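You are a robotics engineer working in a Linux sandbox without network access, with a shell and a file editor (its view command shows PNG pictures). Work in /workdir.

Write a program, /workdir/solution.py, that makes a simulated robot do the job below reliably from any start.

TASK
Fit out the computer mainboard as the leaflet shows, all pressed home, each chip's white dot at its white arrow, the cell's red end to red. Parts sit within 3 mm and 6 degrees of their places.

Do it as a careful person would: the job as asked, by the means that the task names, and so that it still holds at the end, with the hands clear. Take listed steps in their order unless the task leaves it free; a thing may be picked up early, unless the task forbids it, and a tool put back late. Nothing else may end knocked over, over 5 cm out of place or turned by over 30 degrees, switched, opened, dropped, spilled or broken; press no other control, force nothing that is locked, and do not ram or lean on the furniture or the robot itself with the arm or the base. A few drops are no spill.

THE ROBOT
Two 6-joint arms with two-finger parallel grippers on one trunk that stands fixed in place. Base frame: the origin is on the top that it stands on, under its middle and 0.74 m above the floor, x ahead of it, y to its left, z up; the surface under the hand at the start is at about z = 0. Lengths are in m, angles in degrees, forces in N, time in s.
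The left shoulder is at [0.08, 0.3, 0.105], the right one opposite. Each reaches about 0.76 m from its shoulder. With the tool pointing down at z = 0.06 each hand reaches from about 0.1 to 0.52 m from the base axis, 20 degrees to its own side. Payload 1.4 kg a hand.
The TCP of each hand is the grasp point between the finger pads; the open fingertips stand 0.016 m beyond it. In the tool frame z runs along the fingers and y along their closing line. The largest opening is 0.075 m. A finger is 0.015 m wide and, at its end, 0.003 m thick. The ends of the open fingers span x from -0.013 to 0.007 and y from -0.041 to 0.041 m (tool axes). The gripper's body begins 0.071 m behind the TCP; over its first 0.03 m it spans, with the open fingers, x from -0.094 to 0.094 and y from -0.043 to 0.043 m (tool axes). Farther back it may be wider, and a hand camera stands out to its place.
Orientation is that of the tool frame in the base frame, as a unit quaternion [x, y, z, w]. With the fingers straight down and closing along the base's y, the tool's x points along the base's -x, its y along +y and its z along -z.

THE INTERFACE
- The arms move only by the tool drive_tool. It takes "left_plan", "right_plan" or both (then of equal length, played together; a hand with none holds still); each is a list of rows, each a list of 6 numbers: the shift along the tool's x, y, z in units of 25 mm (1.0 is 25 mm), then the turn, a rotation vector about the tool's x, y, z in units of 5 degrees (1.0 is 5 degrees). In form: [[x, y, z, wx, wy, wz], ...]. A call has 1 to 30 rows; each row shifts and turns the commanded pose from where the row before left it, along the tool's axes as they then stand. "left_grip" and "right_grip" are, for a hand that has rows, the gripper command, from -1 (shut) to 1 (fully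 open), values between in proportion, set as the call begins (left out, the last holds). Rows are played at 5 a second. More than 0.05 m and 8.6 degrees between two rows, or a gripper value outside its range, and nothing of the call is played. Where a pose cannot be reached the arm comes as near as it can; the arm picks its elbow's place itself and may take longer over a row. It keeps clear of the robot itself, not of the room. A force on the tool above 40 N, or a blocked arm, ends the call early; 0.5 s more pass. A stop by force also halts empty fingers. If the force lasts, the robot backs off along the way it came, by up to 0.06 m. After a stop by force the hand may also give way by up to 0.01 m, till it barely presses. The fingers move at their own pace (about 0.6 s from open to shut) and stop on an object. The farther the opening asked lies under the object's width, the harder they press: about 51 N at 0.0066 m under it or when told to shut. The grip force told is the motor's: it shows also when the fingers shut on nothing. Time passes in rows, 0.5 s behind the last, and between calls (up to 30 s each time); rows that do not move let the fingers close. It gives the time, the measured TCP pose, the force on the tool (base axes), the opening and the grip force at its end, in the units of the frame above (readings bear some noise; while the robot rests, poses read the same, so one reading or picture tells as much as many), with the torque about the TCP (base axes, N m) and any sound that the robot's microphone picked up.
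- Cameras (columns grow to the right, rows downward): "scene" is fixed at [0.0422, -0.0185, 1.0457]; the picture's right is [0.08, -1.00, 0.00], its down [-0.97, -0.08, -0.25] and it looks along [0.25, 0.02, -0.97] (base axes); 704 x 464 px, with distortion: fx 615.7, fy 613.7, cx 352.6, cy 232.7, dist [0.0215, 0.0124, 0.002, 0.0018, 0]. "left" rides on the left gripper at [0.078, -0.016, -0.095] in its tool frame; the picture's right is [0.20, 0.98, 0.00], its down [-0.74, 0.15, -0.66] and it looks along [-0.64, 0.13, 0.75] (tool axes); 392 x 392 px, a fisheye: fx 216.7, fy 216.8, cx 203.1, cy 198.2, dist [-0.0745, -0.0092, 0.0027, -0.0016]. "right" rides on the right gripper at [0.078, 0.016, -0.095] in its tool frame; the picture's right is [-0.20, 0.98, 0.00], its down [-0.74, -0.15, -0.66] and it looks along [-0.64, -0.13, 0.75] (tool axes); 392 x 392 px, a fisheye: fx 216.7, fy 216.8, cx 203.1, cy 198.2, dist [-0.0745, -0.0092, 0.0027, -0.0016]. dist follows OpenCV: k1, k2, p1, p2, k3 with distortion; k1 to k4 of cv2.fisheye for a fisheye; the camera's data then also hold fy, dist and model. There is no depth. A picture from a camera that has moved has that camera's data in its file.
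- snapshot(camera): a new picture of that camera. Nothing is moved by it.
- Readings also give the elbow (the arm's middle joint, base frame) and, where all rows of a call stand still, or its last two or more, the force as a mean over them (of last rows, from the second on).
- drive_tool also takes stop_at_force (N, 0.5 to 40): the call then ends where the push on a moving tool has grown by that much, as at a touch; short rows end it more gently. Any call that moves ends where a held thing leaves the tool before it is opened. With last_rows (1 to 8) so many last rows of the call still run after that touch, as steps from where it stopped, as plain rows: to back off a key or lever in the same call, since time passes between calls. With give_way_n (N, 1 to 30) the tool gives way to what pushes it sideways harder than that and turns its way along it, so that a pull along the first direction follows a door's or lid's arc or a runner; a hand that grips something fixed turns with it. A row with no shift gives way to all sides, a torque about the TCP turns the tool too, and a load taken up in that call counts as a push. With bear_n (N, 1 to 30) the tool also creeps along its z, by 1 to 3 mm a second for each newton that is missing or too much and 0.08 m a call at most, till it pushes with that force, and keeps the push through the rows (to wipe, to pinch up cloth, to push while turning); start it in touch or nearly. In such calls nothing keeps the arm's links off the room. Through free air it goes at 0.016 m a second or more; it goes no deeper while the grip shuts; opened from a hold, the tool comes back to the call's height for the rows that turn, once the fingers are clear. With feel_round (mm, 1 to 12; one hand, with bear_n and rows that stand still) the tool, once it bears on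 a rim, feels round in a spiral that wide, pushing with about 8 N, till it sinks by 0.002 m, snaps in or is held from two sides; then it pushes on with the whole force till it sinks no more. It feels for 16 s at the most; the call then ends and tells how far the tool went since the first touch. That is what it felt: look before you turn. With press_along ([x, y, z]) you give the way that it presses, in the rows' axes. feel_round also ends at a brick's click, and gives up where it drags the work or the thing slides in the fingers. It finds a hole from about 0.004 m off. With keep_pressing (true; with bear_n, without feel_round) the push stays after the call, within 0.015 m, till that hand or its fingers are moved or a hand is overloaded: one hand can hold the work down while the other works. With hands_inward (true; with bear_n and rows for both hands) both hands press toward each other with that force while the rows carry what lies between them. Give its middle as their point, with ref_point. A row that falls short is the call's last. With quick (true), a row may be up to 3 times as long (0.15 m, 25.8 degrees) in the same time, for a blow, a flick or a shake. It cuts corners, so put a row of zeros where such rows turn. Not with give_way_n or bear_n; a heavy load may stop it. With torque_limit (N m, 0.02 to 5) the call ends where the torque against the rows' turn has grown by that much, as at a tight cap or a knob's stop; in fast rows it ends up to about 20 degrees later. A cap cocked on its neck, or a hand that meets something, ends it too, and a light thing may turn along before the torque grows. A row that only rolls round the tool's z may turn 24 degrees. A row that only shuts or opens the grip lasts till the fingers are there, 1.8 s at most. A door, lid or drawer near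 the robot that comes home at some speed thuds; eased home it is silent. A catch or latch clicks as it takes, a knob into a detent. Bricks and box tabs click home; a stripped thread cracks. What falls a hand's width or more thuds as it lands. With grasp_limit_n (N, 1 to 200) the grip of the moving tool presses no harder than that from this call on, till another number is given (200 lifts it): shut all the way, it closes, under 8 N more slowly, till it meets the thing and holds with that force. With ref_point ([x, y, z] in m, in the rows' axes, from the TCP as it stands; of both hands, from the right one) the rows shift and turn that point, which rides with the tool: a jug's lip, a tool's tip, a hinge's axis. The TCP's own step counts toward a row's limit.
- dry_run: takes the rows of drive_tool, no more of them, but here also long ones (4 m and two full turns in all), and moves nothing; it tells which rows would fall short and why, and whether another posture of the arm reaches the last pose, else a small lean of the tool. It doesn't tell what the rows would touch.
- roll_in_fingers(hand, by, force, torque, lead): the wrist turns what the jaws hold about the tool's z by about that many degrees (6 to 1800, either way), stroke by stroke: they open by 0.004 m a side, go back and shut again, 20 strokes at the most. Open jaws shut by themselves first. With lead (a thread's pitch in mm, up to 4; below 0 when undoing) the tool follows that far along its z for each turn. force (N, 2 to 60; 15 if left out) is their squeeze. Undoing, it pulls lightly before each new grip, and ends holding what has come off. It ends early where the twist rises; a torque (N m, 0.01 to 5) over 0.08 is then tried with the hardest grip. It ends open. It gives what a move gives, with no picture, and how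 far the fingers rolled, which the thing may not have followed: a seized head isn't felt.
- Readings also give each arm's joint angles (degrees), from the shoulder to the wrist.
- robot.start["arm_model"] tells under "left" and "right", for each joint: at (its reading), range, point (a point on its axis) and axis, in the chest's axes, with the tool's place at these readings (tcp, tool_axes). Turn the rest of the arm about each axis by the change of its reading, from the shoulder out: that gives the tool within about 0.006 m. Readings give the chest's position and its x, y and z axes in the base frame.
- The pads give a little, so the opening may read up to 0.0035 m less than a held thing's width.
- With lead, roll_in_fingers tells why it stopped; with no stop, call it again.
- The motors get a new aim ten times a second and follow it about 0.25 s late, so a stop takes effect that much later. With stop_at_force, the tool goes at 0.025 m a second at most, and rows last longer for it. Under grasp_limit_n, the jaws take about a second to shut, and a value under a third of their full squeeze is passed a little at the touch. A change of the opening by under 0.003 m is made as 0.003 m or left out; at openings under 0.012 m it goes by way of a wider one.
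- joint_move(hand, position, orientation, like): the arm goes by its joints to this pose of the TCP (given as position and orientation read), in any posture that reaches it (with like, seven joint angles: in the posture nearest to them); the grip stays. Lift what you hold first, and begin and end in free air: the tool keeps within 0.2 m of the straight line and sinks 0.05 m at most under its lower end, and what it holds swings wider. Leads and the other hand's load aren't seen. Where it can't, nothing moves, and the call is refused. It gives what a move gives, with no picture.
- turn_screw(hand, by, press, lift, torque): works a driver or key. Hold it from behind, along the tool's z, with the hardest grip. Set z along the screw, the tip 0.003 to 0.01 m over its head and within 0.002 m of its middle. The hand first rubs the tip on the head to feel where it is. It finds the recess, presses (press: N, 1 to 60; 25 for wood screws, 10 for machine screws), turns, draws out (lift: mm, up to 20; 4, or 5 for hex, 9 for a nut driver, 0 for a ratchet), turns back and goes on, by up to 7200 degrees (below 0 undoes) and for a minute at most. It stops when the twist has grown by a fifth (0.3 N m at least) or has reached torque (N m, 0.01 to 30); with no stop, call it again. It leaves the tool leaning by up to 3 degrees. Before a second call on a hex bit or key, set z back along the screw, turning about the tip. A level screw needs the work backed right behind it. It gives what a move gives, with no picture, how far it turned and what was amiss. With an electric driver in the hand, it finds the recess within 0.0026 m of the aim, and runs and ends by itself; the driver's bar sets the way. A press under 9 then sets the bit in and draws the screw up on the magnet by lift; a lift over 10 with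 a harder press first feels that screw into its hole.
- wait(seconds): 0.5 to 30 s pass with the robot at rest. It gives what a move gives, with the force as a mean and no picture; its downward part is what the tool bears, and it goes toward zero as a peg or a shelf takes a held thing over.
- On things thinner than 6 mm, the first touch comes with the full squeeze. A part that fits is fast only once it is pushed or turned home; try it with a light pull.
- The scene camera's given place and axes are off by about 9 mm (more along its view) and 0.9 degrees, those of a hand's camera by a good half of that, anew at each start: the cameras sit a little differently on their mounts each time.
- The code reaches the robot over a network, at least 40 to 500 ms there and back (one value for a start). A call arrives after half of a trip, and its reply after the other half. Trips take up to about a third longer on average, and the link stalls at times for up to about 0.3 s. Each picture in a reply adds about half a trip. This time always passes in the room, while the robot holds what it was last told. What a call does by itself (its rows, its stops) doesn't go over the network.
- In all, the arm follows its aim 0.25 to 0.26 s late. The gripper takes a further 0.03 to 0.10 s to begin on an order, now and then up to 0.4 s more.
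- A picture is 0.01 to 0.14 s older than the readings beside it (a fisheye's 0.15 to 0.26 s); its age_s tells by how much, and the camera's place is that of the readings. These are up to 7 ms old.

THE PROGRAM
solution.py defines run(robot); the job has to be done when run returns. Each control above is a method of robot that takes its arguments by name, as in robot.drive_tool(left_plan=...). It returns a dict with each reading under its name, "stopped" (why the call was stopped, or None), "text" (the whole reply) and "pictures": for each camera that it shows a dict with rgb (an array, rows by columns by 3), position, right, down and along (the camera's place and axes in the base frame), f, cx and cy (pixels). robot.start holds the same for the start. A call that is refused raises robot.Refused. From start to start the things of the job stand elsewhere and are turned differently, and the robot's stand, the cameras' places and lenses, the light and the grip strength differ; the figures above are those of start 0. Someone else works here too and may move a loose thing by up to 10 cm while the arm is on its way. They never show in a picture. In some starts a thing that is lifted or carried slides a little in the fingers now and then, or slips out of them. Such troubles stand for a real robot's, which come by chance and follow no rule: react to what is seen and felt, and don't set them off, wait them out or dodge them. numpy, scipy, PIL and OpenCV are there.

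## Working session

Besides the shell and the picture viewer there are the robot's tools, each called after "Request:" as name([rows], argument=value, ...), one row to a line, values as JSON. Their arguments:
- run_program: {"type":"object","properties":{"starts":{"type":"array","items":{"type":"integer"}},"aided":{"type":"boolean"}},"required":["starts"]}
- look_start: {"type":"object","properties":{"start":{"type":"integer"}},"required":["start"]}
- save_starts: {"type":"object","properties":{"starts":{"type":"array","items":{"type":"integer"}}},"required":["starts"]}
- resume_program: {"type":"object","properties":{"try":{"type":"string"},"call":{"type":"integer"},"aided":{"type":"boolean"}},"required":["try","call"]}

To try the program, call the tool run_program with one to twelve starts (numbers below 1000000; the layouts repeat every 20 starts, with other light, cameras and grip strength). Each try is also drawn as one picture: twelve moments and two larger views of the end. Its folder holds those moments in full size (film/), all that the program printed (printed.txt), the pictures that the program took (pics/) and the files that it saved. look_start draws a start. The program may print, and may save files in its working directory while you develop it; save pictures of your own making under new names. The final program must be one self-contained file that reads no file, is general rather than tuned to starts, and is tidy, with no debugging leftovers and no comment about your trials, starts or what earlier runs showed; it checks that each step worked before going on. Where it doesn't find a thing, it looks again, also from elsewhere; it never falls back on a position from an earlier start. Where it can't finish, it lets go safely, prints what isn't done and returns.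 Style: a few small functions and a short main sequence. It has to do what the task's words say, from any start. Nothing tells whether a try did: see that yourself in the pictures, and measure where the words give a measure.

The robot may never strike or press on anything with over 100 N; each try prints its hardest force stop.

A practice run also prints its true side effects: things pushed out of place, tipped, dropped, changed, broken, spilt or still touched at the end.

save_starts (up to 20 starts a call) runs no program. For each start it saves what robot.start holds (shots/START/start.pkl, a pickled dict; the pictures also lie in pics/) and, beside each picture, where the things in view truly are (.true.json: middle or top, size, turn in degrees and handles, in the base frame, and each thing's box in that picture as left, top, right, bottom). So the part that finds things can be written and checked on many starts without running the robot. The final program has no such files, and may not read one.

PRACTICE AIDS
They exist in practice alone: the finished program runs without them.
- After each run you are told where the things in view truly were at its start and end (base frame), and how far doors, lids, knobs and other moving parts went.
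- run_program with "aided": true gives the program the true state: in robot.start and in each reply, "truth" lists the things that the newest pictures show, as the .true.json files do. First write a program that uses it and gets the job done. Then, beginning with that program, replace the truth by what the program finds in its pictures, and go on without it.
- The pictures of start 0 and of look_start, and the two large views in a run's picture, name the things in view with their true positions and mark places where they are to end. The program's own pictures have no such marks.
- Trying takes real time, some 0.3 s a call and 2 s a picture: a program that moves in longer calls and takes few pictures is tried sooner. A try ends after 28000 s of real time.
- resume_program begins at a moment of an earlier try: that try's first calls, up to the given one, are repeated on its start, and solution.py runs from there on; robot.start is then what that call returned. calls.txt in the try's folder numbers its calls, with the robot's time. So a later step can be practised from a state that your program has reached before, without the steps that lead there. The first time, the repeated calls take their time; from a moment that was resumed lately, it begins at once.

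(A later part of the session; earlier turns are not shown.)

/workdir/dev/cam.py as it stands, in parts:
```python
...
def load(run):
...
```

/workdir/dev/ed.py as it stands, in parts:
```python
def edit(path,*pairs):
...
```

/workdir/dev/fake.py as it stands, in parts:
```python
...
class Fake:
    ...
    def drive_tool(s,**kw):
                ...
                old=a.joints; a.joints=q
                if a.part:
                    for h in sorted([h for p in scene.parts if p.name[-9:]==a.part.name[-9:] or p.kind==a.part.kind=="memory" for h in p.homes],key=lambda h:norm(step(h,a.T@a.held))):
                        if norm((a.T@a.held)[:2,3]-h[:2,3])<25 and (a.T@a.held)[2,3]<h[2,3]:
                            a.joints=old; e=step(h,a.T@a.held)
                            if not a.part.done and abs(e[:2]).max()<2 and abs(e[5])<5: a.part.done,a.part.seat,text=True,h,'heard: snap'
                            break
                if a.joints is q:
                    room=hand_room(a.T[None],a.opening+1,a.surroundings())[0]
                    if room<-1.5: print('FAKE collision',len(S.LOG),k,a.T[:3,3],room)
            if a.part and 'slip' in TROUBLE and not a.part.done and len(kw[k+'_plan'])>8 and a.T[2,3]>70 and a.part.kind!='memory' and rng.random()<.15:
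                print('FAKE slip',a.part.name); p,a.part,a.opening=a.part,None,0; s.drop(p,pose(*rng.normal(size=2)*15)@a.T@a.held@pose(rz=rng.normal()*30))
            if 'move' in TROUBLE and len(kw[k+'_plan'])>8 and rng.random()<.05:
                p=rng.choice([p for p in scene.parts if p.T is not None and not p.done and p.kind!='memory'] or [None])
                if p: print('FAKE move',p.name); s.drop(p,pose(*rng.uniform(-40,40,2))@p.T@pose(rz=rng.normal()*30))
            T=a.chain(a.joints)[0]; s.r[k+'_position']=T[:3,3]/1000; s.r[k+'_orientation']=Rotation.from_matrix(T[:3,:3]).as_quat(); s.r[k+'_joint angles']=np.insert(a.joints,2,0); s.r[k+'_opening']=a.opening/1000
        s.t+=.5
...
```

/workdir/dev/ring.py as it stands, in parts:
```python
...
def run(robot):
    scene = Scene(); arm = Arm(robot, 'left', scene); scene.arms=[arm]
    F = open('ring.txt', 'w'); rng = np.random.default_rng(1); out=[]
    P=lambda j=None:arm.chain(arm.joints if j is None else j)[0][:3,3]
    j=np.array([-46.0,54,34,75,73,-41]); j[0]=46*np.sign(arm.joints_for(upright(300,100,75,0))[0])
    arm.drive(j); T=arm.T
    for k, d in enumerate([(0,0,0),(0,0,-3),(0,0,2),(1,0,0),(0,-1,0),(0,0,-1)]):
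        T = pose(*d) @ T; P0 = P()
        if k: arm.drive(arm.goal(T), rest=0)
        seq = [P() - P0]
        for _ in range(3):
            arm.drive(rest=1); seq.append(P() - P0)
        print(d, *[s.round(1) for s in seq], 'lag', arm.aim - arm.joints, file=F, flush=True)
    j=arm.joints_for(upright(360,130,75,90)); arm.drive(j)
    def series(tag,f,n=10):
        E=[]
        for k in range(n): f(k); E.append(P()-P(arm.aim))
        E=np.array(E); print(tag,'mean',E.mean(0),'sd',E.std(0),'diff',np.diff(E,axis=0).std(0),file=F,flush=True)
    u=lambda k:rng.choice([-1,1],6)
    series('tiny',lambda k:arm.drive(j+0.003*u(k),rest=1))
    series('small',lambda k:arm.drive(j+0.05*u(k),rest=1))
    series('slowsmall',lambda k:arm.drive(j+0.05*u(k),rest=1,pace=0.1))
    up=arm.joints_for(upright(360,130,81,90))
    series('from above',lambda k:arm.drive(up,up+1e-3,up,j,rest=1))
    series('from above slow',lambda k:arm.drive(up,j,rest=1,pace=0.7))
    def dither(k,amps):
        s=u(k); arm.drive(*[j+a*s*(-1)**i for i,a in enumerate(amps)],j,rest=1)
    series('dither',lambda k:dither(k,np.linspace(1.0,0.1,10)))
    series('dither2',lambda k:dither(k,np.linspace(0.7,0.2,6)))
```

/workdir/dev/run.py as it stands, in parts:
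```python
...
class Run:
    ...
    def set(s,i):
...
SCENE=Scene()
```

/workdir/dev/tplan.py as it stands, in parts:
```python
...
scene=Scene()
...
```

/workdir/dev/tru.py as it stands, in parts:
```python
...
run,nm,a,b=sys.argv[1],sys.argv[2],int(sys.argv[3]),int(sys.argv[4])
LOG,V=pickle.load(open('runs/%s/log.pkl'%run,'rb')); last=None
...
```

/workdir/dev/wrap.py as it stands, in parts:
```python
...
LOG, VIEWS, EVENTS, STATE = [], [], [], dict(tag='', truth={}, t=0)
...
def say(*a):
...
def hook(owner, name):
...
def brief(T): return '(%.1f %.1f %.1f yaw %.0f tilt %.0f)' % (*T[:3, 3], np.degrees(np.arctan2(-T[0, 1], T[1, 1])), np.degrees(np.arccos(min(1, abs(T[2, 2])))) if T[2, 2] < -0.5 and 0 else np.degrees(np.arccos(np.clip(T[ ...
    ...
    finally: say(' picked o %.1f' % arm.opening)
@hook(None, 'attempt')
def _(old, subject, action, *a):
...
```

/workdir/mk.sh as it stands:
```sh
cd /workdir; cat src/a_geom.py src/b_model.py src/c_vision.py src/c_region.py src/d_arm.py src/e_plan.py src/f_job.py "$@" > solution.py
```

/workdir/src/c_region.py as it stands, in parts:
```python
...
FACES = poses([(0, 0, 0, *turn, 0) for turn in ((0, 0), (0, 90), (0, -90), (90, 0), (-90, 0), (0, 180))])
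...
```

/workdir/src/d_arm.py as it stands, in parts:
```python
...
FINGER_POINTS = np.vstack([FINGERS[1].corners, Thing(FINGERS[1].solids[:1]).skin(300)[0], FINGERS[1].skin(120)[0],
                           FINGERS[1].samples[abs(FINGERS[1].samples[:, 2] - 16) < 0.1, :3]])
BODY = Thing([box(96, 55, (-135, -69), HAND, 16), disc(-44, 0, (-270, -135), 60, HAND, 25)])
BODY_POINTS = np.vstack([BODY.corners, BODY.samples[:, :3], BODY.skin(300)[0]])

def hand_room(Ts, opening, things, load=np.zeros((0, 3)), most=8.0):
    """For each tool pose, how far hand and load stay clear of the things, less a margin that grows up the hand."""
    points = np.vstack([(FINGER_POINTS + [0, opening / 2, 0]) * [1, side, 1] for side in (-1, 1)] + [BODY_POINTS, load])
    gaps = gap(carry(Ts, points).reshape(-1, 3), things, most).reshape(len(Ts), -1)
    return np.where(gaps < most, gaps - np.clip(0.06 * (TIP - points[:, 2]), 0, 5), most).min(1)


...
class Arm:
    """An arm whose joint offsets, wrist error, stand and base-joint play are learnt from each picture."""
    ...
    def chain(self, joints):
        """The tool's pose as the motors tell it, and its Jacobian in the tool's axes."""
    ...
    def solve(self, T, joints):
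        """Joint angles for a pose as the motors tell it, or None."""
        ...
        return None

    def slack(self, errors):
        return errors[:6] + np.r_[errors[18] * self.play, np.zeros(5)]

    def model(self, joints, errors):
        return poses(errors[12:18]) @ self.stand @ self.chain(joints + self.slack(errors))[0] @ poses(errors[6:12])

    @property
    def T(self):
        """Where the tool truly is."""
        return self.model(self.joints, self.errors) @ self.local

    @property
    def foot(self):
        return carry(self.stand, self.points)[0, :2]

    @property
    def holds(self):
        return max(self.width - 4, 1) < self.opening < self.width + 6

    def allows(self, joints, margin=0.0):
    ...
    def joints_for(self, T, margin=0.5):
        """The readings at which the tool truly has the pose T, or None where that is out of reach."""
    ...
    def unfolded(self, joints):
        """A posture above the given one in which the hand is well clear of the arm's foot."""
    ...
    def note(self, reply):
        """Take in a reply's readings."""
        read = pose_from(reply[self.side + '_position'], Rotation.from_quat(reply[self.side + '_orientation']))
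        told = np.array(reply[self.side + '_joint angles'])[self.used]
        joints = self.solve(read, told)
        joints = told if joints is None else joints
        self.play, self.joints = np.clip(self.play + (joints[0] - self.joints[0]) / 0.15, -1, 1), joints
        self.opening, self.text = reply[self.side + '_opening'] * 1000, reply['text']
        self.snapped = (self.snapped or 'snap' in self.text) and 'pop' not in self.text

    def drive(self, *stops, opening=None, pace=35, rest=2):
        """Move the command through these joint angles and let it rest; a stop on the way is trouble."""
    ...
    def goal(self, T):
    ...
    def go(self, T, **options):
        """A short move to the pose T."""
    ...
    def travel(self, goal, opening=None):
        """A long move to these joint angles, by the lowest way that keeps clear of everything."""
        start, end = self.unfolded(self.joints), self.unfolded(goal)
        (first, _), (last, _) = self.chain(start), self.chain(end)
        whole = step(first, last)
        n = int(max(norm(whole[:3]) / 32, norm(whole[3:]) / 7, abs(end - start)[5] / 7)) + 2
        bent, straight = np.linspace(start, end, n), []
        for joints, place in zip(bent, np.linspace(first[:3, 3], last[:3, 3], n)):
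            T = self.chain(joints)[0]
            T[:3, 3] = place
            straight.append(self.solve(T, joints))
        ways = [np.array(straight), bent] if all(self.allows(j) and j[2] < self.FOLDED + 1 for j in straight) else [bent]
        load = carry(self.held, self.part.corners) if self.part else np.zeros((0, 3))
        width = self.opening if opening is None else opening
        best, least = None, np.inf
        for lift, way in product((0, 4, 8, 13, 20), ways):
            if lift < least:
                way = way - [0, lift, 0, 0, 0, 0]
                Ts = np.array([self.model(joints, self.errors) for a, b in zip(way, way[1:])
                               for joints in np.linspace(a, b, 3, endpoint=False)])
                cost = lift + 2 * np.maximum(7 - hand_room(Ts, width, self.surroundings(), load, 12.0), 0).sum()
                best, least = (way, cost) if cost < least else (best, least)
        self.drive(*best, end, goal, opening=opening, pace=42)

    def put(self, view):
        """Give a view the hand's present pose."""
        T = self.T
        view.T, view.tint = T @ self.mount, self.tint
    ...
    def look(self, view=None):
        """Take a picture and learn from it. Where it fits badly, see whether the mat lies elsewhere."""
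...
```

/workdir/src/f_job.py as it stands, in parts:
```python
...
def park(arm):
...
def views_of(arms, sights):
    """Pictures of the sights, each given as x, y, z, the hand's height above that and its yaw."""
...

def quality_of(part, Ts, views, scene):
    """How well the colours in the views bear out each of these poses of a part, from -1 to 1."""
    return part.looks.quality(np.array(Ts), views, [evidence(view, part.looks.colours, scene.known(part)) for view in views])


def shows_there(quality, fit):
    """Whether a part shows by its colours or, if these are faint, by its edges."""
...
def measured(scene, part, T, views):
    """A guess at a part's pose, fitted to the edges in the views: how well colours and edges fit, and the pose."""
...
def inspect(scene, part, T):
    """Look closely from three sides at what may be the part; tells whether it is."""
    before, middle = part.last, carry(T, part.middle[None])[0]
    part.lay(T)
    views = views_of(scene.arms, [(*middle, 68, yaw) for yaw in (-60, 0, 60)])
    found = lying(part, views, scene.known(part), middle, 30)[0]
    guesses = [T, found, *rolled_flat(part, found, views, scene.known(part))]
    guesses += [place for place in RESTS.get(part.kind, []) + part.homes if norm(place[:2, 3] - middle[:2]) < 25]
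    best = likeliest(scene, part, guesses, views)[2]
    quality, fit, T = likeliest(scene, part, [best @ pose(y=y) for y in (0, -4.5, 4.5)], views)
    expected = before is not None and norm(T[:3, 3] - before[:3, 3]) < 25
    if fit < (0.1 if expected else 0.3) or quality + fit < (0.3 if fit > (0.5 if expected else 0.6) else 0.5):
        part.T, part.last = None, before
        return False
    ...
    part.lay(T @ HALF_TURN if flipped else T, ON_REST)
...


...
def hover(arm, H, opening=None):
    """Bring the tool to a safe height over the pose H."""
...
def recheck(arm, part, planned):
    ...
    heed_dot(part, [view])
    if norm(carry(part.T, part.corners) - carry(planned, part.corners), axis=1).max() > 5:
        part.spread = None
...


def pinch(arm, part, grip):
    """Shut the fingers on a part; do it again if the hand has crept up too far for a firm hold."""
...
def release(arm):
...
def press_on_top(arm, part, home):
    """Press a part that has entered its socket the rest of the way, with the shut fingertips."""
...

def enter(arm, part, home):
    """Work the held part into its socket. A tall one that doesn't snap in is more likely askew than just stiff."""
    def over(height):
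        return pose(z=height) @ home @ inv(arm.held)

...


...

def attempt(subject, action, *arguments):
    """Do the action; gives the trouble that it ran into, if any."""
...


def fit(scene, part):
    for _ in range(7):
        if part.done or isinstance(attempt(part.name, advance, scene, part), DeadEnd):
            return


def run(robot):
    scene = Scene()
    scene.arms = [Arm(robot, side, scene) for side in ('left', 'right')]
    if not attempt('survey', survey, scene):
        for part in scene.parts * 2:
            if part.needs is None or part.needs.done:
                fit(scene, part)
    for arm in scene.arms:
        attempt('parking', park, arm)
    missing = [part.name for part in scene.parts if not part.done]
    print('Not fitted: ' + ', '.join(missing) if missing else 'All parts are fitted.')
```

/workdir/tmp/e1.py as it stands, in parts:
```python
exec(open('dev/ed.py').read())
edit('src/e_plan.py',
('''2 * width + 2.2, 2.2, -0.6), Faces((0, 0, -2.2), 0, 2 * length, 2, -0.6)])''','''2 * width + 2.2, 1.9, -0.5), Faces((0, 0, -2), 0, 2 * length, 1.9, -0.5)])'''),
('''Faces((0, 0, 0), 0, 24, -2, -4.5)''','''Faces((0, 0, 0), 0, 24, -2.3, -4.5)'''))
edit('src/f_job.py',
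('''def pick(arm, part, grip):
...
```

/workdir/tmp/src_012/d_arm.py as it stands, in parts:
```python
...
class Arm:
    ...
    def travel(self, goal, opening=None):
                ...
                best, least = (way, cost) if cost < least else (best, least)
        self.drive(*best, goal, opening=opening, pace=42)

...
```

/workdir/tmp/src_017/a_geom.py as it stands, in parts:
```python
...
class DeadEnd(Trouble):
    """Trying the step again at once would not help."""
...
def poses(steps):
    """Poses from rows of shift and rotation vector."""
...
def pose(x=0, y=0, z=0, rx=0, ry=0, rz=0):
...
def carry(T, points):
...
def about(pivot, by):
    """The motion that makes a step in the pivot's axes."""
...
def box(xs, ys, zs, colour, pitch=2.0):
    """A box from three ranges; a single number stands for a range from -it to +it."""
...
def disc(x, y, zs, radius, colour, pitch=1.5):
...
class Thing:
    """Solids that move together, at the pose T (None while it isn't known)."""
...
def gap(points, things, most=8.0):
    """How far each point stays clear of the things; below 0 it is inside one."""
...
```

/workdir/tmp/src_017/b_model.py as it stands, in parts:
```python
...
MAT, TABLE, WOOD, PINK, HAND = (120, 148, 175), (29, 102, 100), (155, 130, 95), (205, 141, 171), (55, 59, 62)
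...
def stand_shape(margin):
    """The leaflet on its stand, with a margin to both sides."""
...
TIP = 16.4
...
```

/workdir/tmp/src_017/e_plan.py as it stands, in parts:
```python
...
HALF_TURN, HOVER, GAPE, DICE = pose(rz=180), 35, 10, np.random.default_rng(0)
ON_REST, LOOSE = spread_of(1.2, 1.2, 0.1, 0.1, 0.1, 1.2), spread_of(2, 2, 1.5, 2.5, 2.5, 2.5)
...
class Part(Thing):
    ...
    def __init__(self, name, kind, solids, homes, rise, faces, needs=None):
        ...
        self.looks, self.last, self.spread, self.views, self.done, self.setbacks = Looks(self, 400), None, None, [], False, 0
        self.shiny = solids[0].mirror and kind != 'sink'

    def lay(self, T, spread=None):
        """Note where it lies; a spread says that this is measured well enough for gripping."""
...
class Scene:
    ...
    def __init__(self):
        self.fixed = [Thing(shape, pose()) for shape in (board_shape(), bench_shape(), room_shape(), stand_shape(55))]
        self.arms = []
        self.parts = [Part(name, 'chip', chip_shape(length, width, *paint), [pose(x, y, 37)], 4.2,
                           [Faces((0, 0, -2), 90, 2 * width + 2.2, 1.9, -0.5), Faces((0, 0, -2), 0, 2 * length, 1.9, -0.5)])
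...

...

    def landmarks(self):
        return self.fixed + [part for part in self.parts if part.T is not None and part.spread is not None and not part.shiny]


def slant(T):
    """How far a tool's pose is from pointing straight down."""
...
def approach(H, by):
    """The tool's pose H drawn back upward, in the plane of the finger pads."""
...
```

```bash
cd /workdir && for r in 016_start65 017_start90 014_start22 014_start23 014_start25; do echo "--- $r"; grep -n -B4 -A1 "was stopped" runs/$r/trace.txt | grep -v "head pan" | cut -c1-200 | head -14; done; python dev/tplan.py 0 1 2 5 10 12 13 17 > tmp/tplan_before.txt; cut -c1-700 tmp/tplan_before.txt | head -3
```

```text
--- 016_start65
194-[261 371s]    press [-0.85 -0.48 -0.22 -0.   -0.85 -0.18] F [-2.  4.  5.] o 14.8
195-[262 371s]   look 46 l [-1. -1. 50.] corr [ 0.7  0.2  1.2  0.  -0.2  0. ] fit 0.79  cpu 0.2
196-[262 371s]   in hand [ 0.    0.04 -0.03  0.01 -0.13  0.04] ['1.00/24', '1.00/24'] o 14.8
197-[263 373s]    TEXT left hand out of reach, approached as far as the arm can: row 1 (row 1: the arm can't take that pose from this posture; short by 0.0 m and 4.0 degrees)
198:[264 374s] TROUBLE the left arm was stopped (out of reach)
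199-[264 374s] ===== sound chip
--- 017_start90
139-[175 252s]   settle n=1 [-0.63  0.82 -0.73 -0.05  0.31  0.14]
140-[182 261s]   settle n=7 [ 0.49  0.17  0.26  0.1  -0.02  0.19]
141-[183 262s]    TEXT stopped in row 3 (left hand): the held thing left the tool; the commanded pose is now the measured one
142-[183 262s]  picked o 0.0
143:[184 264s] TROUBLE the left arm was stopped (stopped in row 3 (left hand): the held thing left the tool; the commanded pose is now the measured one)
144-[184 264s] ===== letters chip
--- 014_start22
111-[144 210s]   look 28 l [-59. 186.  69.] corr [ 1.2  1.4  0.5 -0.  -0.2  0. ] fit 0.67  cpu 0.1
112-[144 210s]   in hand [ 0. -0.  0. -0. -0.  0.] ['0.19/5', '0.44/11'] o 10.5
113-[149 217s]   settle n=4 [-2.    1.12 -0.94  0.27  0.56 -0.02]
114-[153 222s]   settle n=4 [-1.94  1.13 -0.52  0.18  0.5  -0.02]
115:[155 224s] TROUBLE the left arm was stopped (stopped in row 9 (left hand): the arm was blocked (hand on something outside); the commanded pose is now the measured one)
116-[155 224s] ===== clock crystal
--
382-[511 746s]    press [-0.71  1.48  1.44  0.43  0.35  0.16] F [-0.6  0.1 10.9] o 0.0
383-[512 748s]    press [-0.84  1.73  0.23  0.67  0.44  0.16] F [-2.2 -0.7 17.3] o 0.0
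384-[513 749s]    TEXT stopped in row 4 (right hand): the force on the tool passed its limit at 40 N (the readings are from after the stop); the commanded pose is now the measured one
385-[513 749s]    press [-1.37 -0.38  5.29 -0.3   0.1   0.19] F [-2.2 -1.3  1.2] o 0.0
386:[514 750s] TROUBLE the right arm was stopped (stopped in row 4 (right hand): the force on the tool passed its limit at 40 N (the readings are from after the stop); the commanded pose is now the me
387-[514 750s] ===== memory module 1
--- 014_start23
369-[562 818s]    TEXT heard: snap
370-[562 818s]    press [ 3.94  0.22 -2.48  0.09 -0.3  -0.14] F [-2.5 -2.1  6.5] o 0.0
371-[563 820s]    TEXT stopped in row 6 (right hand): the force on the tool passed its limit at 40 N (the readings are from after the stop); the commanded pose is now the measured one
372-[563 820s]    press [  9.01  -0.29 -17.5   -0.37  -0.87  -0.28] F [4.6 3.6 2. ] o 0.0
373:[564 821s] TROUBLE the right arm was stopped (stopped in row 6 (right hand): the force on the tool passed its limit at 40 N (the readings are from after the stop); the commanded pose is now the me
374-[564 821s] ===== cell
--- 014_start25
109-[157 217s]   look 27 l [-60. 186.  68.] corr [ 0.4  1.9  1.   0.  -0.3 -0.2] fit 0.69  cpu 0.1
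110-[157 217s]   in hand [ 0.07 -0.06  0.07  0.    0.04 -0.01] ['0.41/12', '0.39/12'] o 10.7
111-[161 222s]   settle n=3 [-0.32 -0.15  0.02  0.01 -0.27 -0.09]
112-[163 225s]   settle n=2 [-0.88 -0.77  0.24 -0.11  0.08 -0.16]
113:[165 227s] TROUBLE the left arm was stopped (stopped in row 9 (left hand): the arm was blocked (hand on something outside); the commanded pose is now the measured one)
114-[165 227s] ===== clock crystal
--
209-[296 416s]    press [ 0.19 -0.23 -1.98  0.07 -0.27  0.26] F [-5.2  6.9  5. ] o 14.8
210-[297 416s]   look 50 l [-0. -1. 49.] corr [-0.2 -0.4  1.5 -0.1 -0.1 -0. ] fit 0.74  cpu 0.1
211-[297 416s]   in hand [-0.09  0.04 -0.08  0.   -0.22  0.01] ['0.92/22', '1.00/24'] o 14.8
212-[298 417s]    TEXT left hand out of reach, approached as far as the arm can: row 1 (row 1: the arm can't take that pose from this posture; short by 0.0 m and 4.0 degrees)
213:[299 418s] TROUBLE the left arm was stopped (out of reach)
214-[299 418s] ===== sound chip
0 procr:l0/0 y90 w16 tip-3.9 | videp:l0/0 y-90 w16 tip-3.9 | clocl:l8/8 y-90 w12 tip-3.5 | systp:l0/0 y90 w16 tip-3.9 | lettp:l0/0 y-90 w16 tip-3.9 | sounp:l0/0 y-90 w16 tip-3.9 | righp:l0/0 y-90 w16 tip-3.9 | leftp:l0/0 y-90 w16 tip-3.9 | memo1:r8/0 y90 w4 tip-10.0 | memo2:r8/0 y90 w4 tip-10.0 | memo3:r8/0 y90 w4 tip-10.0 | memo4:r8/0 y90 w4 tip-10.0 | fusee:r0/0 y90 w5 tip-3.0 | celll:r4/4 y-0 w24 tip3.1 | modur:r9/12 y-0 w43 tip-12.4 | heatk:r25/20 y-0 w52 tip-5.1
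1 procr:l0/0 y90 w16 tip-3.9 | videp:l0/0 y-90 w16 tip-3.9 | clocl:l0/0 y-90 w12 tip-3.9 | systp:l0/0 y90 w16 tip-3.9 | lettp:l0/0 y-90 w16 tip-3.9 | sounp:l0/0 y-90 w16 tip-3.9 | righp:l0/0 y-90 w16 tip-3.9 | leftp:l0/0 y90 w16 tip-3.9 | memo1:r8/0 y90 w4 tip-10.0 | memo2:r8/0 y90 w4 tip-10.0 | memo3:r8/0 y90 w4 tip-10.0 | memo4:r8/0 y90 w4 tip-10.0 | fusee:r0/0 y90 w5 tip-3.0 | celll:r0/0 y-0 w24 tip2.7 | modur:r6/0 y-0 w43 tip-12.5 | heatk:r5/20 y90 w19 tip-9.8
2 procr:l0/0 y-90 w16 tip-3.9 | videp:l16/16 y-90 w16 tip-2.7 | clocl:l28/28 y-90 w12 tip-1.6 | systp:l0/0 y-90 w16 tip-3.9 | lettp:l0/0 y-90 w16 tip-3.9 | sounp:l12/12 y-90 w16 tip-3.1 | righp:l0/0 y-90 w16 tip-3.9 | leftp:l4/4 y-90 w16 tip-3.9 | memo1:r8/0 y90 w4 tip-10.0 | memo2:r8/0 y90 w4 tip-10.0 | memo3:r8/0 y90 w4 tip-10.0 | memo4:r8/0 y90 w4 tip-10.0 | fusee:r0/0 y90 w5 tip-3.0 | celll:r0/0 y-0 w24 tip2.7 | modur:r13/0 y-0 w43 tip-12.5 | heatk:r3/12 y90 w19 tip-9.9
```

```bash
cd /workdir && cat > tmp/t63.py <<'E'
exec(open('dev/run.py').read())
R=Run('018_start91')
R.set(len(R.V)-1)
s=pickle.load(open('shots/11/start.pkl','rb'))
class Rb: start=s
arm=Arm(Rb,'right',SCENE)
d=R.V[-1]; j0=d['joints']; T0=d['tool']
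corr=T0@inv(arm.chain(j0)[0])
plan=np.array(R.LOG[703][1]['right_plan'])*[25,25,25,5,5,5]
cmd=arm.chain(j0)[0]@inv(poses(plan[0])); j=j0
for p in plan[:10]:
    cmd=cmd@poses(p); j=arm.solve(cmd,j); T=corr@cmd
    tips=np.vstack([(FINGER_POINTS + [0, 14, 0]) * [1, side, 1] for side in (-1, 1)])
    P=carry(T,tips); k=P[:,2].argmin()
    print(j.round(1),T[:3,3].round(),'lowest',P[k].round(),'cell gap',gap(P,[R.P['cell']],60.).min().round(1),'can',gap(P,[R.P['modulator']],60.).min().round(1))
E
python tmp/t63.py; python dev/tru.py 018_start91 "modulator" 640 704 | tail -4 | cut -c1-150;  python dev/tru.py 018_start91 "heat" 690 704 | tail -4 | cut -c1-150; python - <<'E'
import pickle
L,V=pickle.load(open('/workdir/runs/018_start91/log.pkl','rb'))
print(L[703][2]['text'][:1500])
for i in (701,702,703):
    print(i+1,[(t['name'],t['centre'],t.get('tilt')) for t in L[i][2].get('truth',[]) if 'cell' in t['name']])
E
```

```text
[ 41.1  57.9  30.1  83.9  72.  -45.7] [46. 23. 72.] lowest [63. 23. 55.] cell gap 57.7 can 60.0
[ 40.1  54.3  36.4  81.4  72.8 -43.3] [46. 11. 74.] lowest [63.  9. 56.] cell gap 50.2 can 60.0
[ 39.   50.7  42.6  79.   73.5 -41. ] [45. -3. 75.] lowest [61. -5. 57.] cell gap 39.1 can 60.0
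[ 36.8  45.7  50.5  76.6  75.  -36.5] [ 44. -29.  78.] lowest [ 59. -33.  60.] cell gap 20.9 can 49.3
[ 34.4  41.7  56.4  75.2  76.4 -32.2] [ 43. -54.  81.] lowest [ 57. -61.  63.] cell gap 17.5 can 28.8
[ 31.8  38.3  61.1  74.5  77.8 -28.1] [ 42. -80.  84.] lowest [ 54. -89.  66.] cell gap 20.4 can 13.1
[ 29.   35.4  64.9  74.4  79.1 -24.3] [  40. -106.   87.] lowest [  52. -117.   69.] cell gap 26.4 can 16.0
[ 26.   32.9  67.9  74.6  80.4 -20.6] [  39. -132.   90.] lowest [  49. -145.   72.] cell gap 36.2 can 19.2
[ 22.8  30.8  70.3  75.2  81.7 -17.1] [  38. -158.   93.] lowest [  46. -172.   75.] cell gap 53.6 can 24.5
[ 19.4  29.1  72.   76.   83.  -13.9] [  37. -184.   96.] lowest [  43. -199.   78.] cell gap 60.0 can 29.7
648 drive [(58, -119, 42, -90.0, 1, [0.03, 0.054])]
649 drive [(58, -119, 41, -90.0, 1, [0.029, 0.053])]
650 drive [(58, -119, 41, -90.0, 0, [0.029, 0.053])]
704 drive [(58, -120, 41, -90.0, 0, [0.029, 0.053])]
698 drive [(48, 30, 44, 90.0, 1, [0.035, 0.054])]
699 drive [(48, 30, 43, 89.0, 1, [0.034, 0.052])]
701 drive [(48, 30, 43, 90.0, 0, [0.035, 0.052])]
704 drive [(48, 29, 43, 89.0, 0, [0.035, 0.052])]
time: 1251.7
left_position: [0.3963, 0.2955, 0.124]
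left_orientation: [0.001, 1.0, -0.002, -0.016]
left_ft_force: [0.4, 0.7, -1.3]
left_mean force: [-0.06, -0.22, -0.21]
left_moment: [-0.03, 0.0, 0.05]
left_opening: 0.0248
left_gripper_force: 0.1
left_joint angles: [0.6, 26.1, 0.0, 72.9, 82.7, 89.8, 0.5]
left_elbow: [0.1961, 0.2988, 0.3421]
right_position: [0.3968, -0.2959, 0.1203]
right_orientation: [0.001, 1.0, 0.001, -0.022]
right_ft_force: [-0.1, 0.1, -0.7]
right_mean force: [-1.63, 0.19, -1.74]
right_moment: [0.01, -0.02, 0.01]
right_opening: 0.0279
right_gripper_force: 0.0
right_joint angles: [0.6, 27.0, 0.0, 72.7, 82.9, 89.9, 0.7]
right_elbow: [0.2, -0.2991, 0.34]
right joints allow a turn about the tool's z of: [120.0, -120.0]
chest position: [-0.0001, 0.0001, 0.1049]
chest axes: [[1.0, 0.0, 0.0], [0.0, 1.0, 0.0], [0.0, 0.0, 1.0]]
heard: pop
stops so far: 1, the hardest at 40 N
702 [('clock cell', [0.415, -0.042, 0.038], 11)]
703 [('clock cell', [0.415, -0.042, 0.038], 11)]
704 [('clock cell', [0.415, -0.043, 0.044], 39)]
```

```bash
cd /workdir && rm -rf tmp/src_018 && cp -r src tmp/src_018 && python - <<'E'
exec(open('dev/ed.py').read())
edit('src/d_arm.py',
("BODY = Thing([box(96, 55, (-135, -69), HAND, 16), disc(-44, 0, (-270, -135), 60, HAND, 25)])",
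 "BODY = Thing([box(96, 55, (-135, -69), HAND, 16), disc(-44, 0, (-190, -135), 82, HAND, 25),\n              disc(-44, 0, (-270, -190), 60, HAND, 0)])"),
("""        self.snapped = (self.snapped or 'snap' in self.text) and 'pop' not in self.text
""","""        self.snapped = (self.snapped or 'snap' in self.text) and 'pop' not in self.text
        self.scene.seated += ('snap' in self.text) - ('pop' in self.text)
"""),
('''        """A long move to these joint angles, by the lowest way that keeps clear of everything."""''',
 '''        """A long move to these joint angles, by the lowest way that keeps clear of everything even as the shoulder sags."""'''),
("""        best, least = None, np.inf
        for lift, way in product((0, 4, 8, 13, 20), ways):""","""        best, least, sag = None, np.inf, [0, np.clip(1.3 + 0.15 * (start - end)[1], 1.3, 3.5), 0, 0, 0, 0]
        for lift, way in product((0, 2, 4, 6, 9, 13, 20), ways):"""),
("""                Ts = np.array([self.model(joints, self.errors) for a, b in zip(way, way[1:])""","""                Ts = np.array([self.model(joints + sag, self.errors) for a, b in zip(way, way[1:])"""),
("""        self.drive(*best, end, goal, opening=opening, pace=42)
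""","""        try:
            self.drive(*best, end, goal, opening=opening, pace=42)
        except Stopped as stop:
            raise DeadEnd(stop)
"""))
edit('src/e_plan.py',
("""        self.shiny = solids[0].mirror and kind != 'sink'
""","""        self.shiny, self.fitted_by = solids[0].mirror and kind != 'sink', None
"""),
("""    @property
    def pivot(self):""","""    def away(self, T):
        \"\"\"How far its corners are, at most, from where they would be at the pose T.\"\"\"
        return norm(carry(self.T, self.corners) - carry(T, self.corners), axis=1).max()

    @property
    def pivot(self):"""),
("""        self.arms = []
""","""        self.arms, self.seated = [], 0  # seated: snaps heard, less pops
"""),
("""    def landmarks(self):""","""    @property
    def shaken(self):
        \"\"\"Whether a part that counts as fitted has been heard to pop out again.\"\"\"
        return self.seated < sum(part.done for part in self.parts)

    def landmarks(self):"""))
edit('src/f_job.py',
("""    if norm(carry(part.T, part.corners) - carry(planned, part.corners), axis=1).max() > 5:""","""    if part.away(planned) > 5:"""),
("""    enter(arm, part, home)
    release(arm)
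""","""    enter(arm, part, home)
    part.fitted_by = arm, arm.T
    release(arm)
"""),
("""def attempt(subject, action, *arguments):""",'''def check_over(scene):
    """Find what has popped out: a part that has visibly moved is to be fitted anew; if none has, all are pressed again."""
    covered = [part.needs for part in scene.parts if part.done]
    fitted = [part for part in scene.parts if part.done and part not in covered]
    for part in fitted:
        home = part.T
        quality, fit, T = measured(scene, part, home, close_views(scene, home[:3, 3]))
        part.done = shows_there(quality, fit) and part.away(T) < 2.5
        part.lay(home, ON_REST if part.done else None)
    for part in fitted:
        if part.done and scene.shaken:
            arm, H = part.fitted_by
            hover(arm, H)
            arm.snapped = False
            press_on_top(arm, part, part.T)


def attempt(subject, action, *arguments):'''),
("""def quality_of(part, Ts, views, scene):""","""def close_views(scene, point):
    return views_of(scene.arms, [(*point, 68, yaw) for yaw in (-60, 0, 60)])


def quality_of(part, Ts, views, scene):"""),
("""    views = views_of(scene.arms, [(*middle, 68, yaw) for yaw in (-60, 0, 60)])
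""","""    views = close_views(scene, middle)
"""),
("""def fit(scene, part):
    for _ in range(7):
        if part.done or isinstance(attempt(part.name, advance, scene, part), DeadEnd):
            return
""","""def fit(scene, part):
    for _ in range(7 if part.needs is None or part.needs.done else 0):
        if part.done or isinstance(attempt(part.name, advance, scene, part), DeadEnd):
            return


def clear_hands(scene):
    for arm in scene.arms:
        attempt('parking', park, arm)
"""),
("""        for part in scene.parts * 2:
            if part.needs is None or part.needs.done:
                fit(scene, part)
    for arm in scene.arms:
        attempt('parking', park, arm)
    missing = [part.name for part in scene.parts if not part.done]
""","""        for _ in range(3):
            for part in scene.parts:
                fit(scene, part)
            clear_hands(scene)
            if scene.shaken:
                attempt('check', check_over, scene)
    clear_hands(scene)
    missing = [part.name for part in scene.parts if not part.done] + ['a part that has popped out'] * scene.shaken
"""))
E
python dev/tplan.py 0 1 2 5 10 12 13 17 > tmp/tplan_after.txt; diff <(tr '|' '\n' < tmp/tplan_before.txt) <(tr '|' '\n' < tmp/tplan_after.txt) | cut -c1-200; python - <<'E'
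import pickle,glob
n=0
for f in glob.glob('/workdir/runs/01[78]*/log.pkl'):
    L,V=pickle.load(open(f,'rb'))
    n+=sum(l[0]!='drive_tool' and 'heard' in l[2]['text'] for l in L)
print('sounds outside drive',n)
E
```

```text
15,16c15,16
<  modur:r9/12 y-0 w43 tip-12.4 
<  heatk:r25/20 y-0 w52 tip-5.1
---
>  modur:r6/16 y-0 w43 tip-12.4 
>  heatk:r5/20 y92 w19 tip-9.8 ->(-124 -145 t0) [3s]l0/0 y-0 w57 tip-17.0
48c48
<  heatk:r3/12 y90 w19 tip-9.9
---
>  heatk:r1/16 y90 w19 tip-9.9
64c64
<  heatk:r38/40 y67 w57 tip-14.1 ->(8 -199 t12) r0/0 y90 w19 tip-10.0
---
>  heatk:r38/40 y23 w57 tip-14.1 ->(38 -269 t12) r0/0 y90 w19 tip-10.0
80c80
<  heatk:l0/0 y-0 w57 tip-17.0
---
>  heatk:l0/0 y-0 w52 tip-7.5
96c96
<  heatk:r13/16 y81 w19 tip-7.6 ->(61 -221 t0) [2s]r28/28 y90 w19 tip-9.6
---
>  heatk:r13/16 y107 w19 tip-7.6 ->(38 -215 t0) [3s]r28/28 y90 w19 tip-9.6
104c104
<  leftp:r0/0 y-0 w52 tip-3.9 
---
>  leftp:l12/12 y-90 w16 tip-3.5 
111c111
<  modur:r11/20 y-90 w28 tip-12.3 
---
>  modur:r23/24 y-98 w43 tip-12.2 ->(17 -211 t0) r0/0 y-0 w43 tip-12.5 
127c127
<  modur:r26/40 y65 w43 tip-10.8 ->(2 -321 t24) r1/0 y-0 w43 tip-12.5 
---
>  modur:r26/40 y15 w43 tip-10.8 ->(100 -189 t24) r1/0 y-0 w43 tip-12.5 
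sounds outside drive 0
```

```bash
cd /workdir && python - <<'E'
exec(open('dev/ed.py').read())
edit('src/d_arm.py',
("BODY = Thing([box(96, 55, (-135, -69), HAND, 16), disc(-44, 0, (-190, -135), 82, HAND, 25),\n              disc(-44, 0, (-270, -190), 60, HAND, 0)])",
 "BODY = Thing([box(96, 55, (-135, -69), HAND, 16), disc(-44, 0, (-270, -135), 60, HAND, 25)])"),
('''def hand_room(Ts, opening, things, load=np.zeros((0, 3)), most=8.0):
    """For each tool pose, how far hand and load stay clear of the things, less a margin that grows up the hand."""
    points = np.vstack([(FINGER_POINTS + [0, opening / 2, 0]) * [1, side, 1] for side in (-1, 1)] + [BODY_POINTS, load])
    gaps = gap(carry(Ts, points).reshape(-1, 3), things, most).reshape(len(Ts), -1)
    return np.where(gaps < most, gaps - np.clip(0.06 * (TIP - points[:, 2]), 0, 5), most).min(1)
''','''def wrist_end(arm, Ts):
    """For each tool pose, the outer corners of the wrist motor; it points away from the arm's foot."""
    wrist = carry(Ts, np.array([[-44, 0, -163]]))
    side = np.cross([0, 0, 1], wrist[:, 0] - [*arm.foot, 0])
    out = np.cross(Ts[:, :3, 2], side)
    axes = np.stack([out, side, np.cross(out, side)], 1)
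    return wrist + np.array(list(product([81], (-28, 28), (-28, 28)))) @ (axes / norm(axes, axis=2, keepdims=True))


def hand_room(arm, Ts, opening, things, load=np.zeros((0, 3)), most=8.0):
    """For each tool pose, how far wrist, hand and load stay clear of the things, less a margin that grows up the hand."""
    points = np.vstack([(FINGER_POINTS + [0, opening / 2, 0]) * [1, side, 1] for side in (-1, 1)] + [BODY_POINTS, load])
    margins = np.r_[np.clip(0.06 * (TIP - points[:, 2]), 0, 5), [5] * 4]
    gaps = gap(np.hstack([carry(Ts, points), wrist_end(arm, Ts)]).reshape(-1, 3), things, most).reshape(len(Ts), -1)
    return np.where(gaps < most, gaps - margins, most).min(1)
'''),
("hand_room(Ts, width,","hand_room(self, Ts, width,"))
import re
for f in ('src/e_plan.py','src/f_job.py'):
    s=open(f).read(); s=s.replace('hand_room(','hand_room(arm, '); open(f,'w').write(s)
s=open('dev/fake.py').read(); open('dev/fake.py','w').write(s.replace('hand_room(a.T','hand_room(a,a.T'))
E
grep -n "hand_room" src/*.py | cut -c1-170; python dev/tplan.py 0 1 2 5 10 12 13 17 > tmp/tplan_after.txt; diff <(tr '|' '\n' < tmp/tplan_before.txt) <(tr '|' '\n' < tmp/tplan_after.txt) | cut -c1-200
cat > tmp/t64.py <<'E'
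exec(open('dev/run.py').read())
R=Run('018_start85')
s=pickle.load(open('shots/5/start.pkl','rb'))
class Rb:
    start=s
    dry_run=staticmethod(lambda **k:{'text':''})
arms=[Arm(Rb,k,SCENE) for k in ('left','right')]; SCENE.arms=arms; arm=arms[1]
for a in arms: a.stand=R.V[-1]['stand']
for i in (549,552,553,557,559,567,572,579,591):
    n,kw,r=R.LOG[i]
    j=np.array(r['right_joint angles'])[[0,1,3,4,5,6]]
    T=arm.model(j,arm.errors); print(i+1,wrist_end(arm,T[None])[0,:,1].min().round(1),hand_room(arm,T[None],60,SCENE.fixed[2:3],most=30.).round(1))
R.set(len(R.V)-1); p=R.P['heat sink']; T0=[d['parts']['heat sink'] for d in R.V if d['parts']['heat sink'] is not None][-1]
SCENE.fixed[-1]=Thing(stand_shape(8),pose(6,-44))
T=Rotation.from_matrix(T0[:3,:3]); print(T0.round(2))
exec(open('dev/wrap.py').read().split('def brief')[1].split('\n')[0].join(['def brief','']))
p.lay(T0)
for k in range(4):
    t=time.time(); w=plan(arms,p)
    if w is None: print('no plan'); break
    a,g,T=w; print(a.side,brief(p.T),'->',brief(T),'slant',slant(p.T@g.T).round(),'w',g.width,'joints',a.joints_for(p.T@g.T).round(),'%.0fs'%(time.time()-t))
    if any(T is h for h in p.homes): break
    F=min(FACES,key=lambda F:-F[2,:3]@T[2,:3]); v=np.cross(F[2,:3],T[2,:3]); p.lay(T@about(pose(*p.middle),np.r_[0,0,0,np.degrees(v)]))
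E
python tmp/t64.py
```

```text
src/d_arm.py:18:def hand_room(arm, Ts, opening, things, load=np.zeros((0, 3)), most=8.0):
src/d_arm.py:233:                cost = lift + 2 * np.maximum(7 - hand_room(self, Ts, width, self.surroundings(), load, 12.0), 0).sum()
src/e_plan.py:103:    return (hand_room(arm, way[:1], grip.width, things, most=6.0)[0] > 0.8
src/e_plan.py:104:            and hand_room(arm, way[:1], grip.width + 4, [part.at(T)], most=6.0)[0] > 0
src/e_plan.py:105:            and hand_room(arm, way, grip.width + GAPE, things, most=6.0).min() > 0.8)
src/f_job.py:22:        if joints is not None and hand_room(arm, T[None], 75, arm.surroundings(), most=16.0)[0] > 9 and arm.folds_clear(joints):
80c80
<  heatk:l0/0 y-0 w57 tip-17.0
---
>  heatk:l0/0 y-0 w52 tip-7.5
104c104
<  leftp:r0/0 y-0 w52 tip-3.9 
---
>  leftp:l12/12 y-90 w16 tip-3.5 
550 -450.4 [30.]
553 -525.8 [-9.8]
554 -525.4 [-9.4]
558 -517.2 [-1.2]
560 -508.5 [7.5]
568 -527.6 [-11.6]
573 -526.8 [-10.8]
580 -526.5 [-10.5]
592 -526.0 [-10.]
[[   0.07    0.2    -0.98 -204.22]
 [  -0.03   -0.98   -0.2  -419.47]
 [  -1.      0.04   -0.06   10.61]
 [   0.      0.      0.      1.  ]]
right (-204.2 -419.5 10.6 yaw -168 tilt 93) -> (-113.0 -101.2 32.9 yaw 3 tilt 12) slant 42.0 w 57 joints [-85. -10. 141.  52.  49. -98.] 1s
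right (-114.9 -101.3 33.1 yaw 3 tilt 0) -> (48.0 30.0 51.0 yaw -0 tilt 0) slant 0.0 w 19.2 joints [ 43.  -1. 125.  56.  90. -49.] 0s
```

```bash
cd /workdir && python - <<'E'
exec(open('dev/ed.py').read())
edit('src/d_arm.py',
("""                Ts = np.array([self.model(joints + sag, self.errors) for a, b in zip(way, way[1:])
""","""                stops = [self.joints, *way + sag, goal]
                Ts = np.array([self.model(joints, self.errors) for a, b in zip(stops, stops[1:])
"""),
("self.drive(*best, end, goal,","self.drive(*best, goal,"),
("""            if lift < least:
""","""            if lift < least:
"""))
E
sed -n '/def travel/,/def put/p' src/d_arm.py
cat >> tmp/t64.py <<'E'
print('--- travel')
p.lay(T0); a,g,T=plan(arms,p); H=p.T@g.T
def fake_drive(self,*stops,**k):
    stops=[self.joints,*stops]
    J=np.vstack([np.linspace(x,y,6) for x,y in zip(stops,stops[1:])]); Ts=np.array([self.model(j,self.errors) for j in J])
    print('wrist y min %.1f'%wrist_end(self,Ts)[:,:,1].min(),'z max %.0f'%Ts[:,2,3].max(),'first',stops[1].round(),'last',stops[-2].round(),stops[-1].round()); self.joints=self.aim=stops[-1]
Arm.drive=fake_drive
hover(a,H,67); print(wrist_end(a,np.array([H,approach(H,16),approach(H,35)]))[:,:,1].min(1))
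hover(a,T@g.T)
close_views(SCENE,p.T[:3,3])
print('--- 91'); R=Run('018_start91'); R.set(len(R.V)-1); a.stand=R.V[-1]['stand']; a.joints=a.aim=R.V[-1]['joints']; a.opening=28; park(a)
E
python tmp/t64.py | tail -9
```

```text
    def travel(self, goal, opening=None):
        """A long move to these joint angles, by the lowest way that keeps clear of everything even as the shoulder sags."""
        start, end = self.unfolded(self.joints), self.unfolded(goal)
        (first, _), (last, _) = self.chain(start), self.chain(end)
        whole = step(first, last)
        n = int(max(norm(whole[:3]) / 32, norm(whole[3:]) / 7, abs(end - start)[5] / 7)) + 2
        bent, straight = np.linspace(start, end, n), []
        for joints, place in zip(bent, np.linspace(first[:3, 3], last[:3, 3], n)):
            T = self.chain(joints)[0]
            T[:3, 3] = place
            straight.append(self.solve(T, joints))
        ways = [np.array(straight), bent] if all(self.allows(j) and j[2] < self.FOLDED + 1 for j in straight) else [bent]
        load = carry(self.held, self.part.corners) if self.part else np.zeros((0, 3))
        width = self.opening if opening is None else opening
        best, least, sag = None, np.inf, [0, np.clip(1.3 + 0.15 * (start - end)[1], 1.3, 3.5), 0, 0, 0, 0]
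        for lift, way in product((0, 2, 4, 6, 9, 13, 20), ways):
            if lift < least:
                way = way - [0, lift, 0, 0, 0, 0]
                stops = [self.joints, *way + sag, goal]
                Ts = np.array([self.model(joints, self.errors) for a, b in zip(stops, stops[1:])
                               for joints in np.linspace(a, b, 3, endpoint=False)])
                cost = lift + 2 * np.maximum(7 - hand_room(self, Ts, width, self.surroundings(), load, 12.0), 0).sum()
                best, least = (way, cost) if cost < least else (best, least)
        try:
            self.drive(*best, goal, opening=opening, pace=42)
        except Stopped as stop:
            raise DeadEnd(stop)

    def put(self, view):
 [  -1.      0.04   -0.06   10.61]
 [   0.      0.      0.      1.  ]]
right (-204.2 -419.5 10.6 yaw -168 tilt 93) -> (-113.0 -101.2 32.9 yaw 3 tilt 12) slant 42.0 w 57 joints [-85. -10. 141.  52.  49. -98.] 1s
right (-114.9 -101.3 33.1 yaw 3 tilt 0) -> (48.0 30.0 51.0 yaw -0 tilt 0) slant 0.0 w 19.2 joints [ 43.  -1. 125.  56.  90. -49.] 0s
--- travel
wrist y min -512.6 z max 189 first [ 0. 14. 74. 82. 90.  0.] last [ -87.  -26.  118.   80.   49. -101.] [ -87.  -13.  135.   63.   49. -101.]
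[-513.99 -513.36 -512.62]
wrist y min -512.6 z max 169 first [ -87.  -26.  118.   80.   49. -101.] last [-23.  -3. 118.  52.  50.  90.] [-23.  10. 122.  48.  50.  90.]
wrist y min -469.2 z max 136 first [-23.  10. 118.  52.  50.  90.] last [-53. -20. 118.  74. 113.  70.] [-53. -20. 131.  61. 113.  70.]Traceback (most recent call last):
  File "/workdir/tmp/t64.py", line 33, in <module>
    close_views(SCENE,p.T[:3,3])
    ~~~~~~~~~~~^^^^^^^^^^^^^^^^^
  File "f_job", line 35, in close_views
  File "f_job", line 31, in views_of
    hover(a,H,67); print(wrist_end(a,np.array([H,approach(H,16),approach(H,35)]))[:,:,1].min(1))
                ^^^^^^^^^^
  File "d_arm", line 268, in look
  File "d_arm", line 249, in snap
AttributeError: type object 'Rb' has no attribute 'snapshot'
```

```bash
cd /workdir && python - <<'E'
s=open('dev/wrap.py').read()
s=s.replace("@hook(None, 'attempt')","""@hook(Arm, 'travel')
def _(old, arm, goal, opening=None):
    drive, t = arm.drive, time.process_time()
    def spy(*stops, **k):
        zs = [arm.model(j, arm.errors)[2, 3] for j in (arm.joints, *stops)]
        say('  travel', 'load' if arm.part else 'bare', 'z %.0f %.0f %.0f' % (zs[0], max(zs), zs[-1]), 'lift %.0f' % (arm.unfolded(goal) - stops[-2])[1], 'cpu %.1f' % (time.process_time() - t))
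        del arm.drive; drive(*stops, **k)
    arm.drive = spy; old(arm, goal, opening)
@hook(None, 'check_over')
def _(old, scene):
    old(scene); print('check_over', len(LOG), [p.name for p in scene.parts if not p.done], 'shaken', scene.shaken)
@hook(None, 'attempt')""")
open('dev/wrap.py','w').write(s)
open('dev/knock.py','w').write(s+'''
@hook(None, 'clear_hands')
def _(old, scene):
    if not STATE.get('knocked') and all(p.done for p in scene.parts):
        STATE['knocked'] = True
        name, up, side = [('sound chip', 3, 0), ('cell', 14, 4), ('memory module 3', 4, 0), ('modulator', 9, 3), ('fuse', 4, 0), ('processor', 8, 3)][int(abs(scene.arms[0].zero).sum() * 100) % 6]
        part = next(p for p in scene.parts if p.name == name); home = part.T
        print('KNOCK', name, 'at', len(LOG)); say('KNOCK', name)
        try:
            arm, grip, _ = plan(scene.arms, part); hover(arm, home @ grip.T, grip.width + GAPE); arm.look(); pinch(arm, part, grip); H = arm.T
            for h in range(2, 30, 2):
                arm.go(pose(z=h) @ H)
                if scene.shaken and (arm.T - H)[2, 3] > up - 1.5: break
            if side: arm.drive(arm.goal(pose(side, side) @ arm.T) + arm.aim - arm.joints)
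            release(arm)
        except Exception as e: print('knock failed', e)
        part.lay(home, ON_REST); print('shaken', scene.shaken)
    old(scene)
''')
E
sh mk.sh dev/wrap.py; (timeout 500 python dev/fake.py 0 > tmp/f0.txt 2>&1 & timeout 500 python dev/fake.py 5 > tmp/f5.txt 2>&1; wait); for i in 0 5; do grep -v "FAKE collision" tmp/f$i.txt | tail -5 | cut -c1-200; grep "travel load" tmp/fake$i/trace.txt | cut -d']' -f2 | tr '\n' ';' | sed 's/  *travel load//g'; echo; grep "travel bare" tmp/fake$i/trace.txt | grep -o "lift [0-9]*" | sort | uniq -c | tr '\n' ';'; done
```

```text
heat sink: it is not in its place [459]
heat sink: it does not go into its socket [603]
 z 76 85 85 lift 0 cpu 0.0; z 76 85 85 lift 0 cpu 0.1; z 77 120 85 lift 0 cpu 0.2; z 76 85 85 lift 0 cpu 0.0; z 76 84 84 lift 0 cpu 0.1; z 76 84 84 lift 0 cpu 0.1; z 76 127 85 lift 0 cpu 0.4; z 76 85 84 lift 0 cpu 0.1; z 76 110 91 lift 0 cpu 0.0; z 76 91 91 lift 0 cpu 0.0; z 76 91 91 lift 0 cpu 0.0; z 76 135 90 lift 0 cpu 0.0; z 76 86 86 lift 0 cpu 0.1; z 81 85 85 lift 0 cpu 0.0; z 75 131 90 lift 6 cpu 5.2; z 70 195 96 lift 0 cpu 0.2; z 92 93 93 lift 0 cpu 0.0; z -83 232 93 lift 20 cpu 0.8; z 92 92 92 lift 0 cpu 0.0; z -83 232 93 lift 20 cpu 0.8;
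     46 lift 0;      2 lift 13;      5 lift 2;      2 lift 20;      1 lift 9; z 76 77 77 lift 0 cpu 0.0; z 77 85 85 lift 0 cpu 0.1; z 77 129 85 lift 0 cpu 0.3; z 76 85 85 lift 0 cpu 0.0; z 76 76 76 lift 0 cpu 0.1; z 77 85 85 lift 0 cpu 0.1; z 76 85 85 lift 0 cpu 0.5; z 76 84 84 lift 0 cpu 0.1; z 76 107 91 lift 0 cpu 0.0; z 76 137 90 lift 0 cpu 0.0; z 76 100 90 lift 2 cpu 0.1; z 76 162 90 lift 0 cpu 0.0; z 76 97 86 lift 2 cpu 0.2; z 81 105 92 lift 2 cpu 0.1; z 75 91 91 lift 0 cpu 0.7;
    101 lift 0;      3 lift 13;      8 lift 2;      7 lift 20;      2 lift 6;
```

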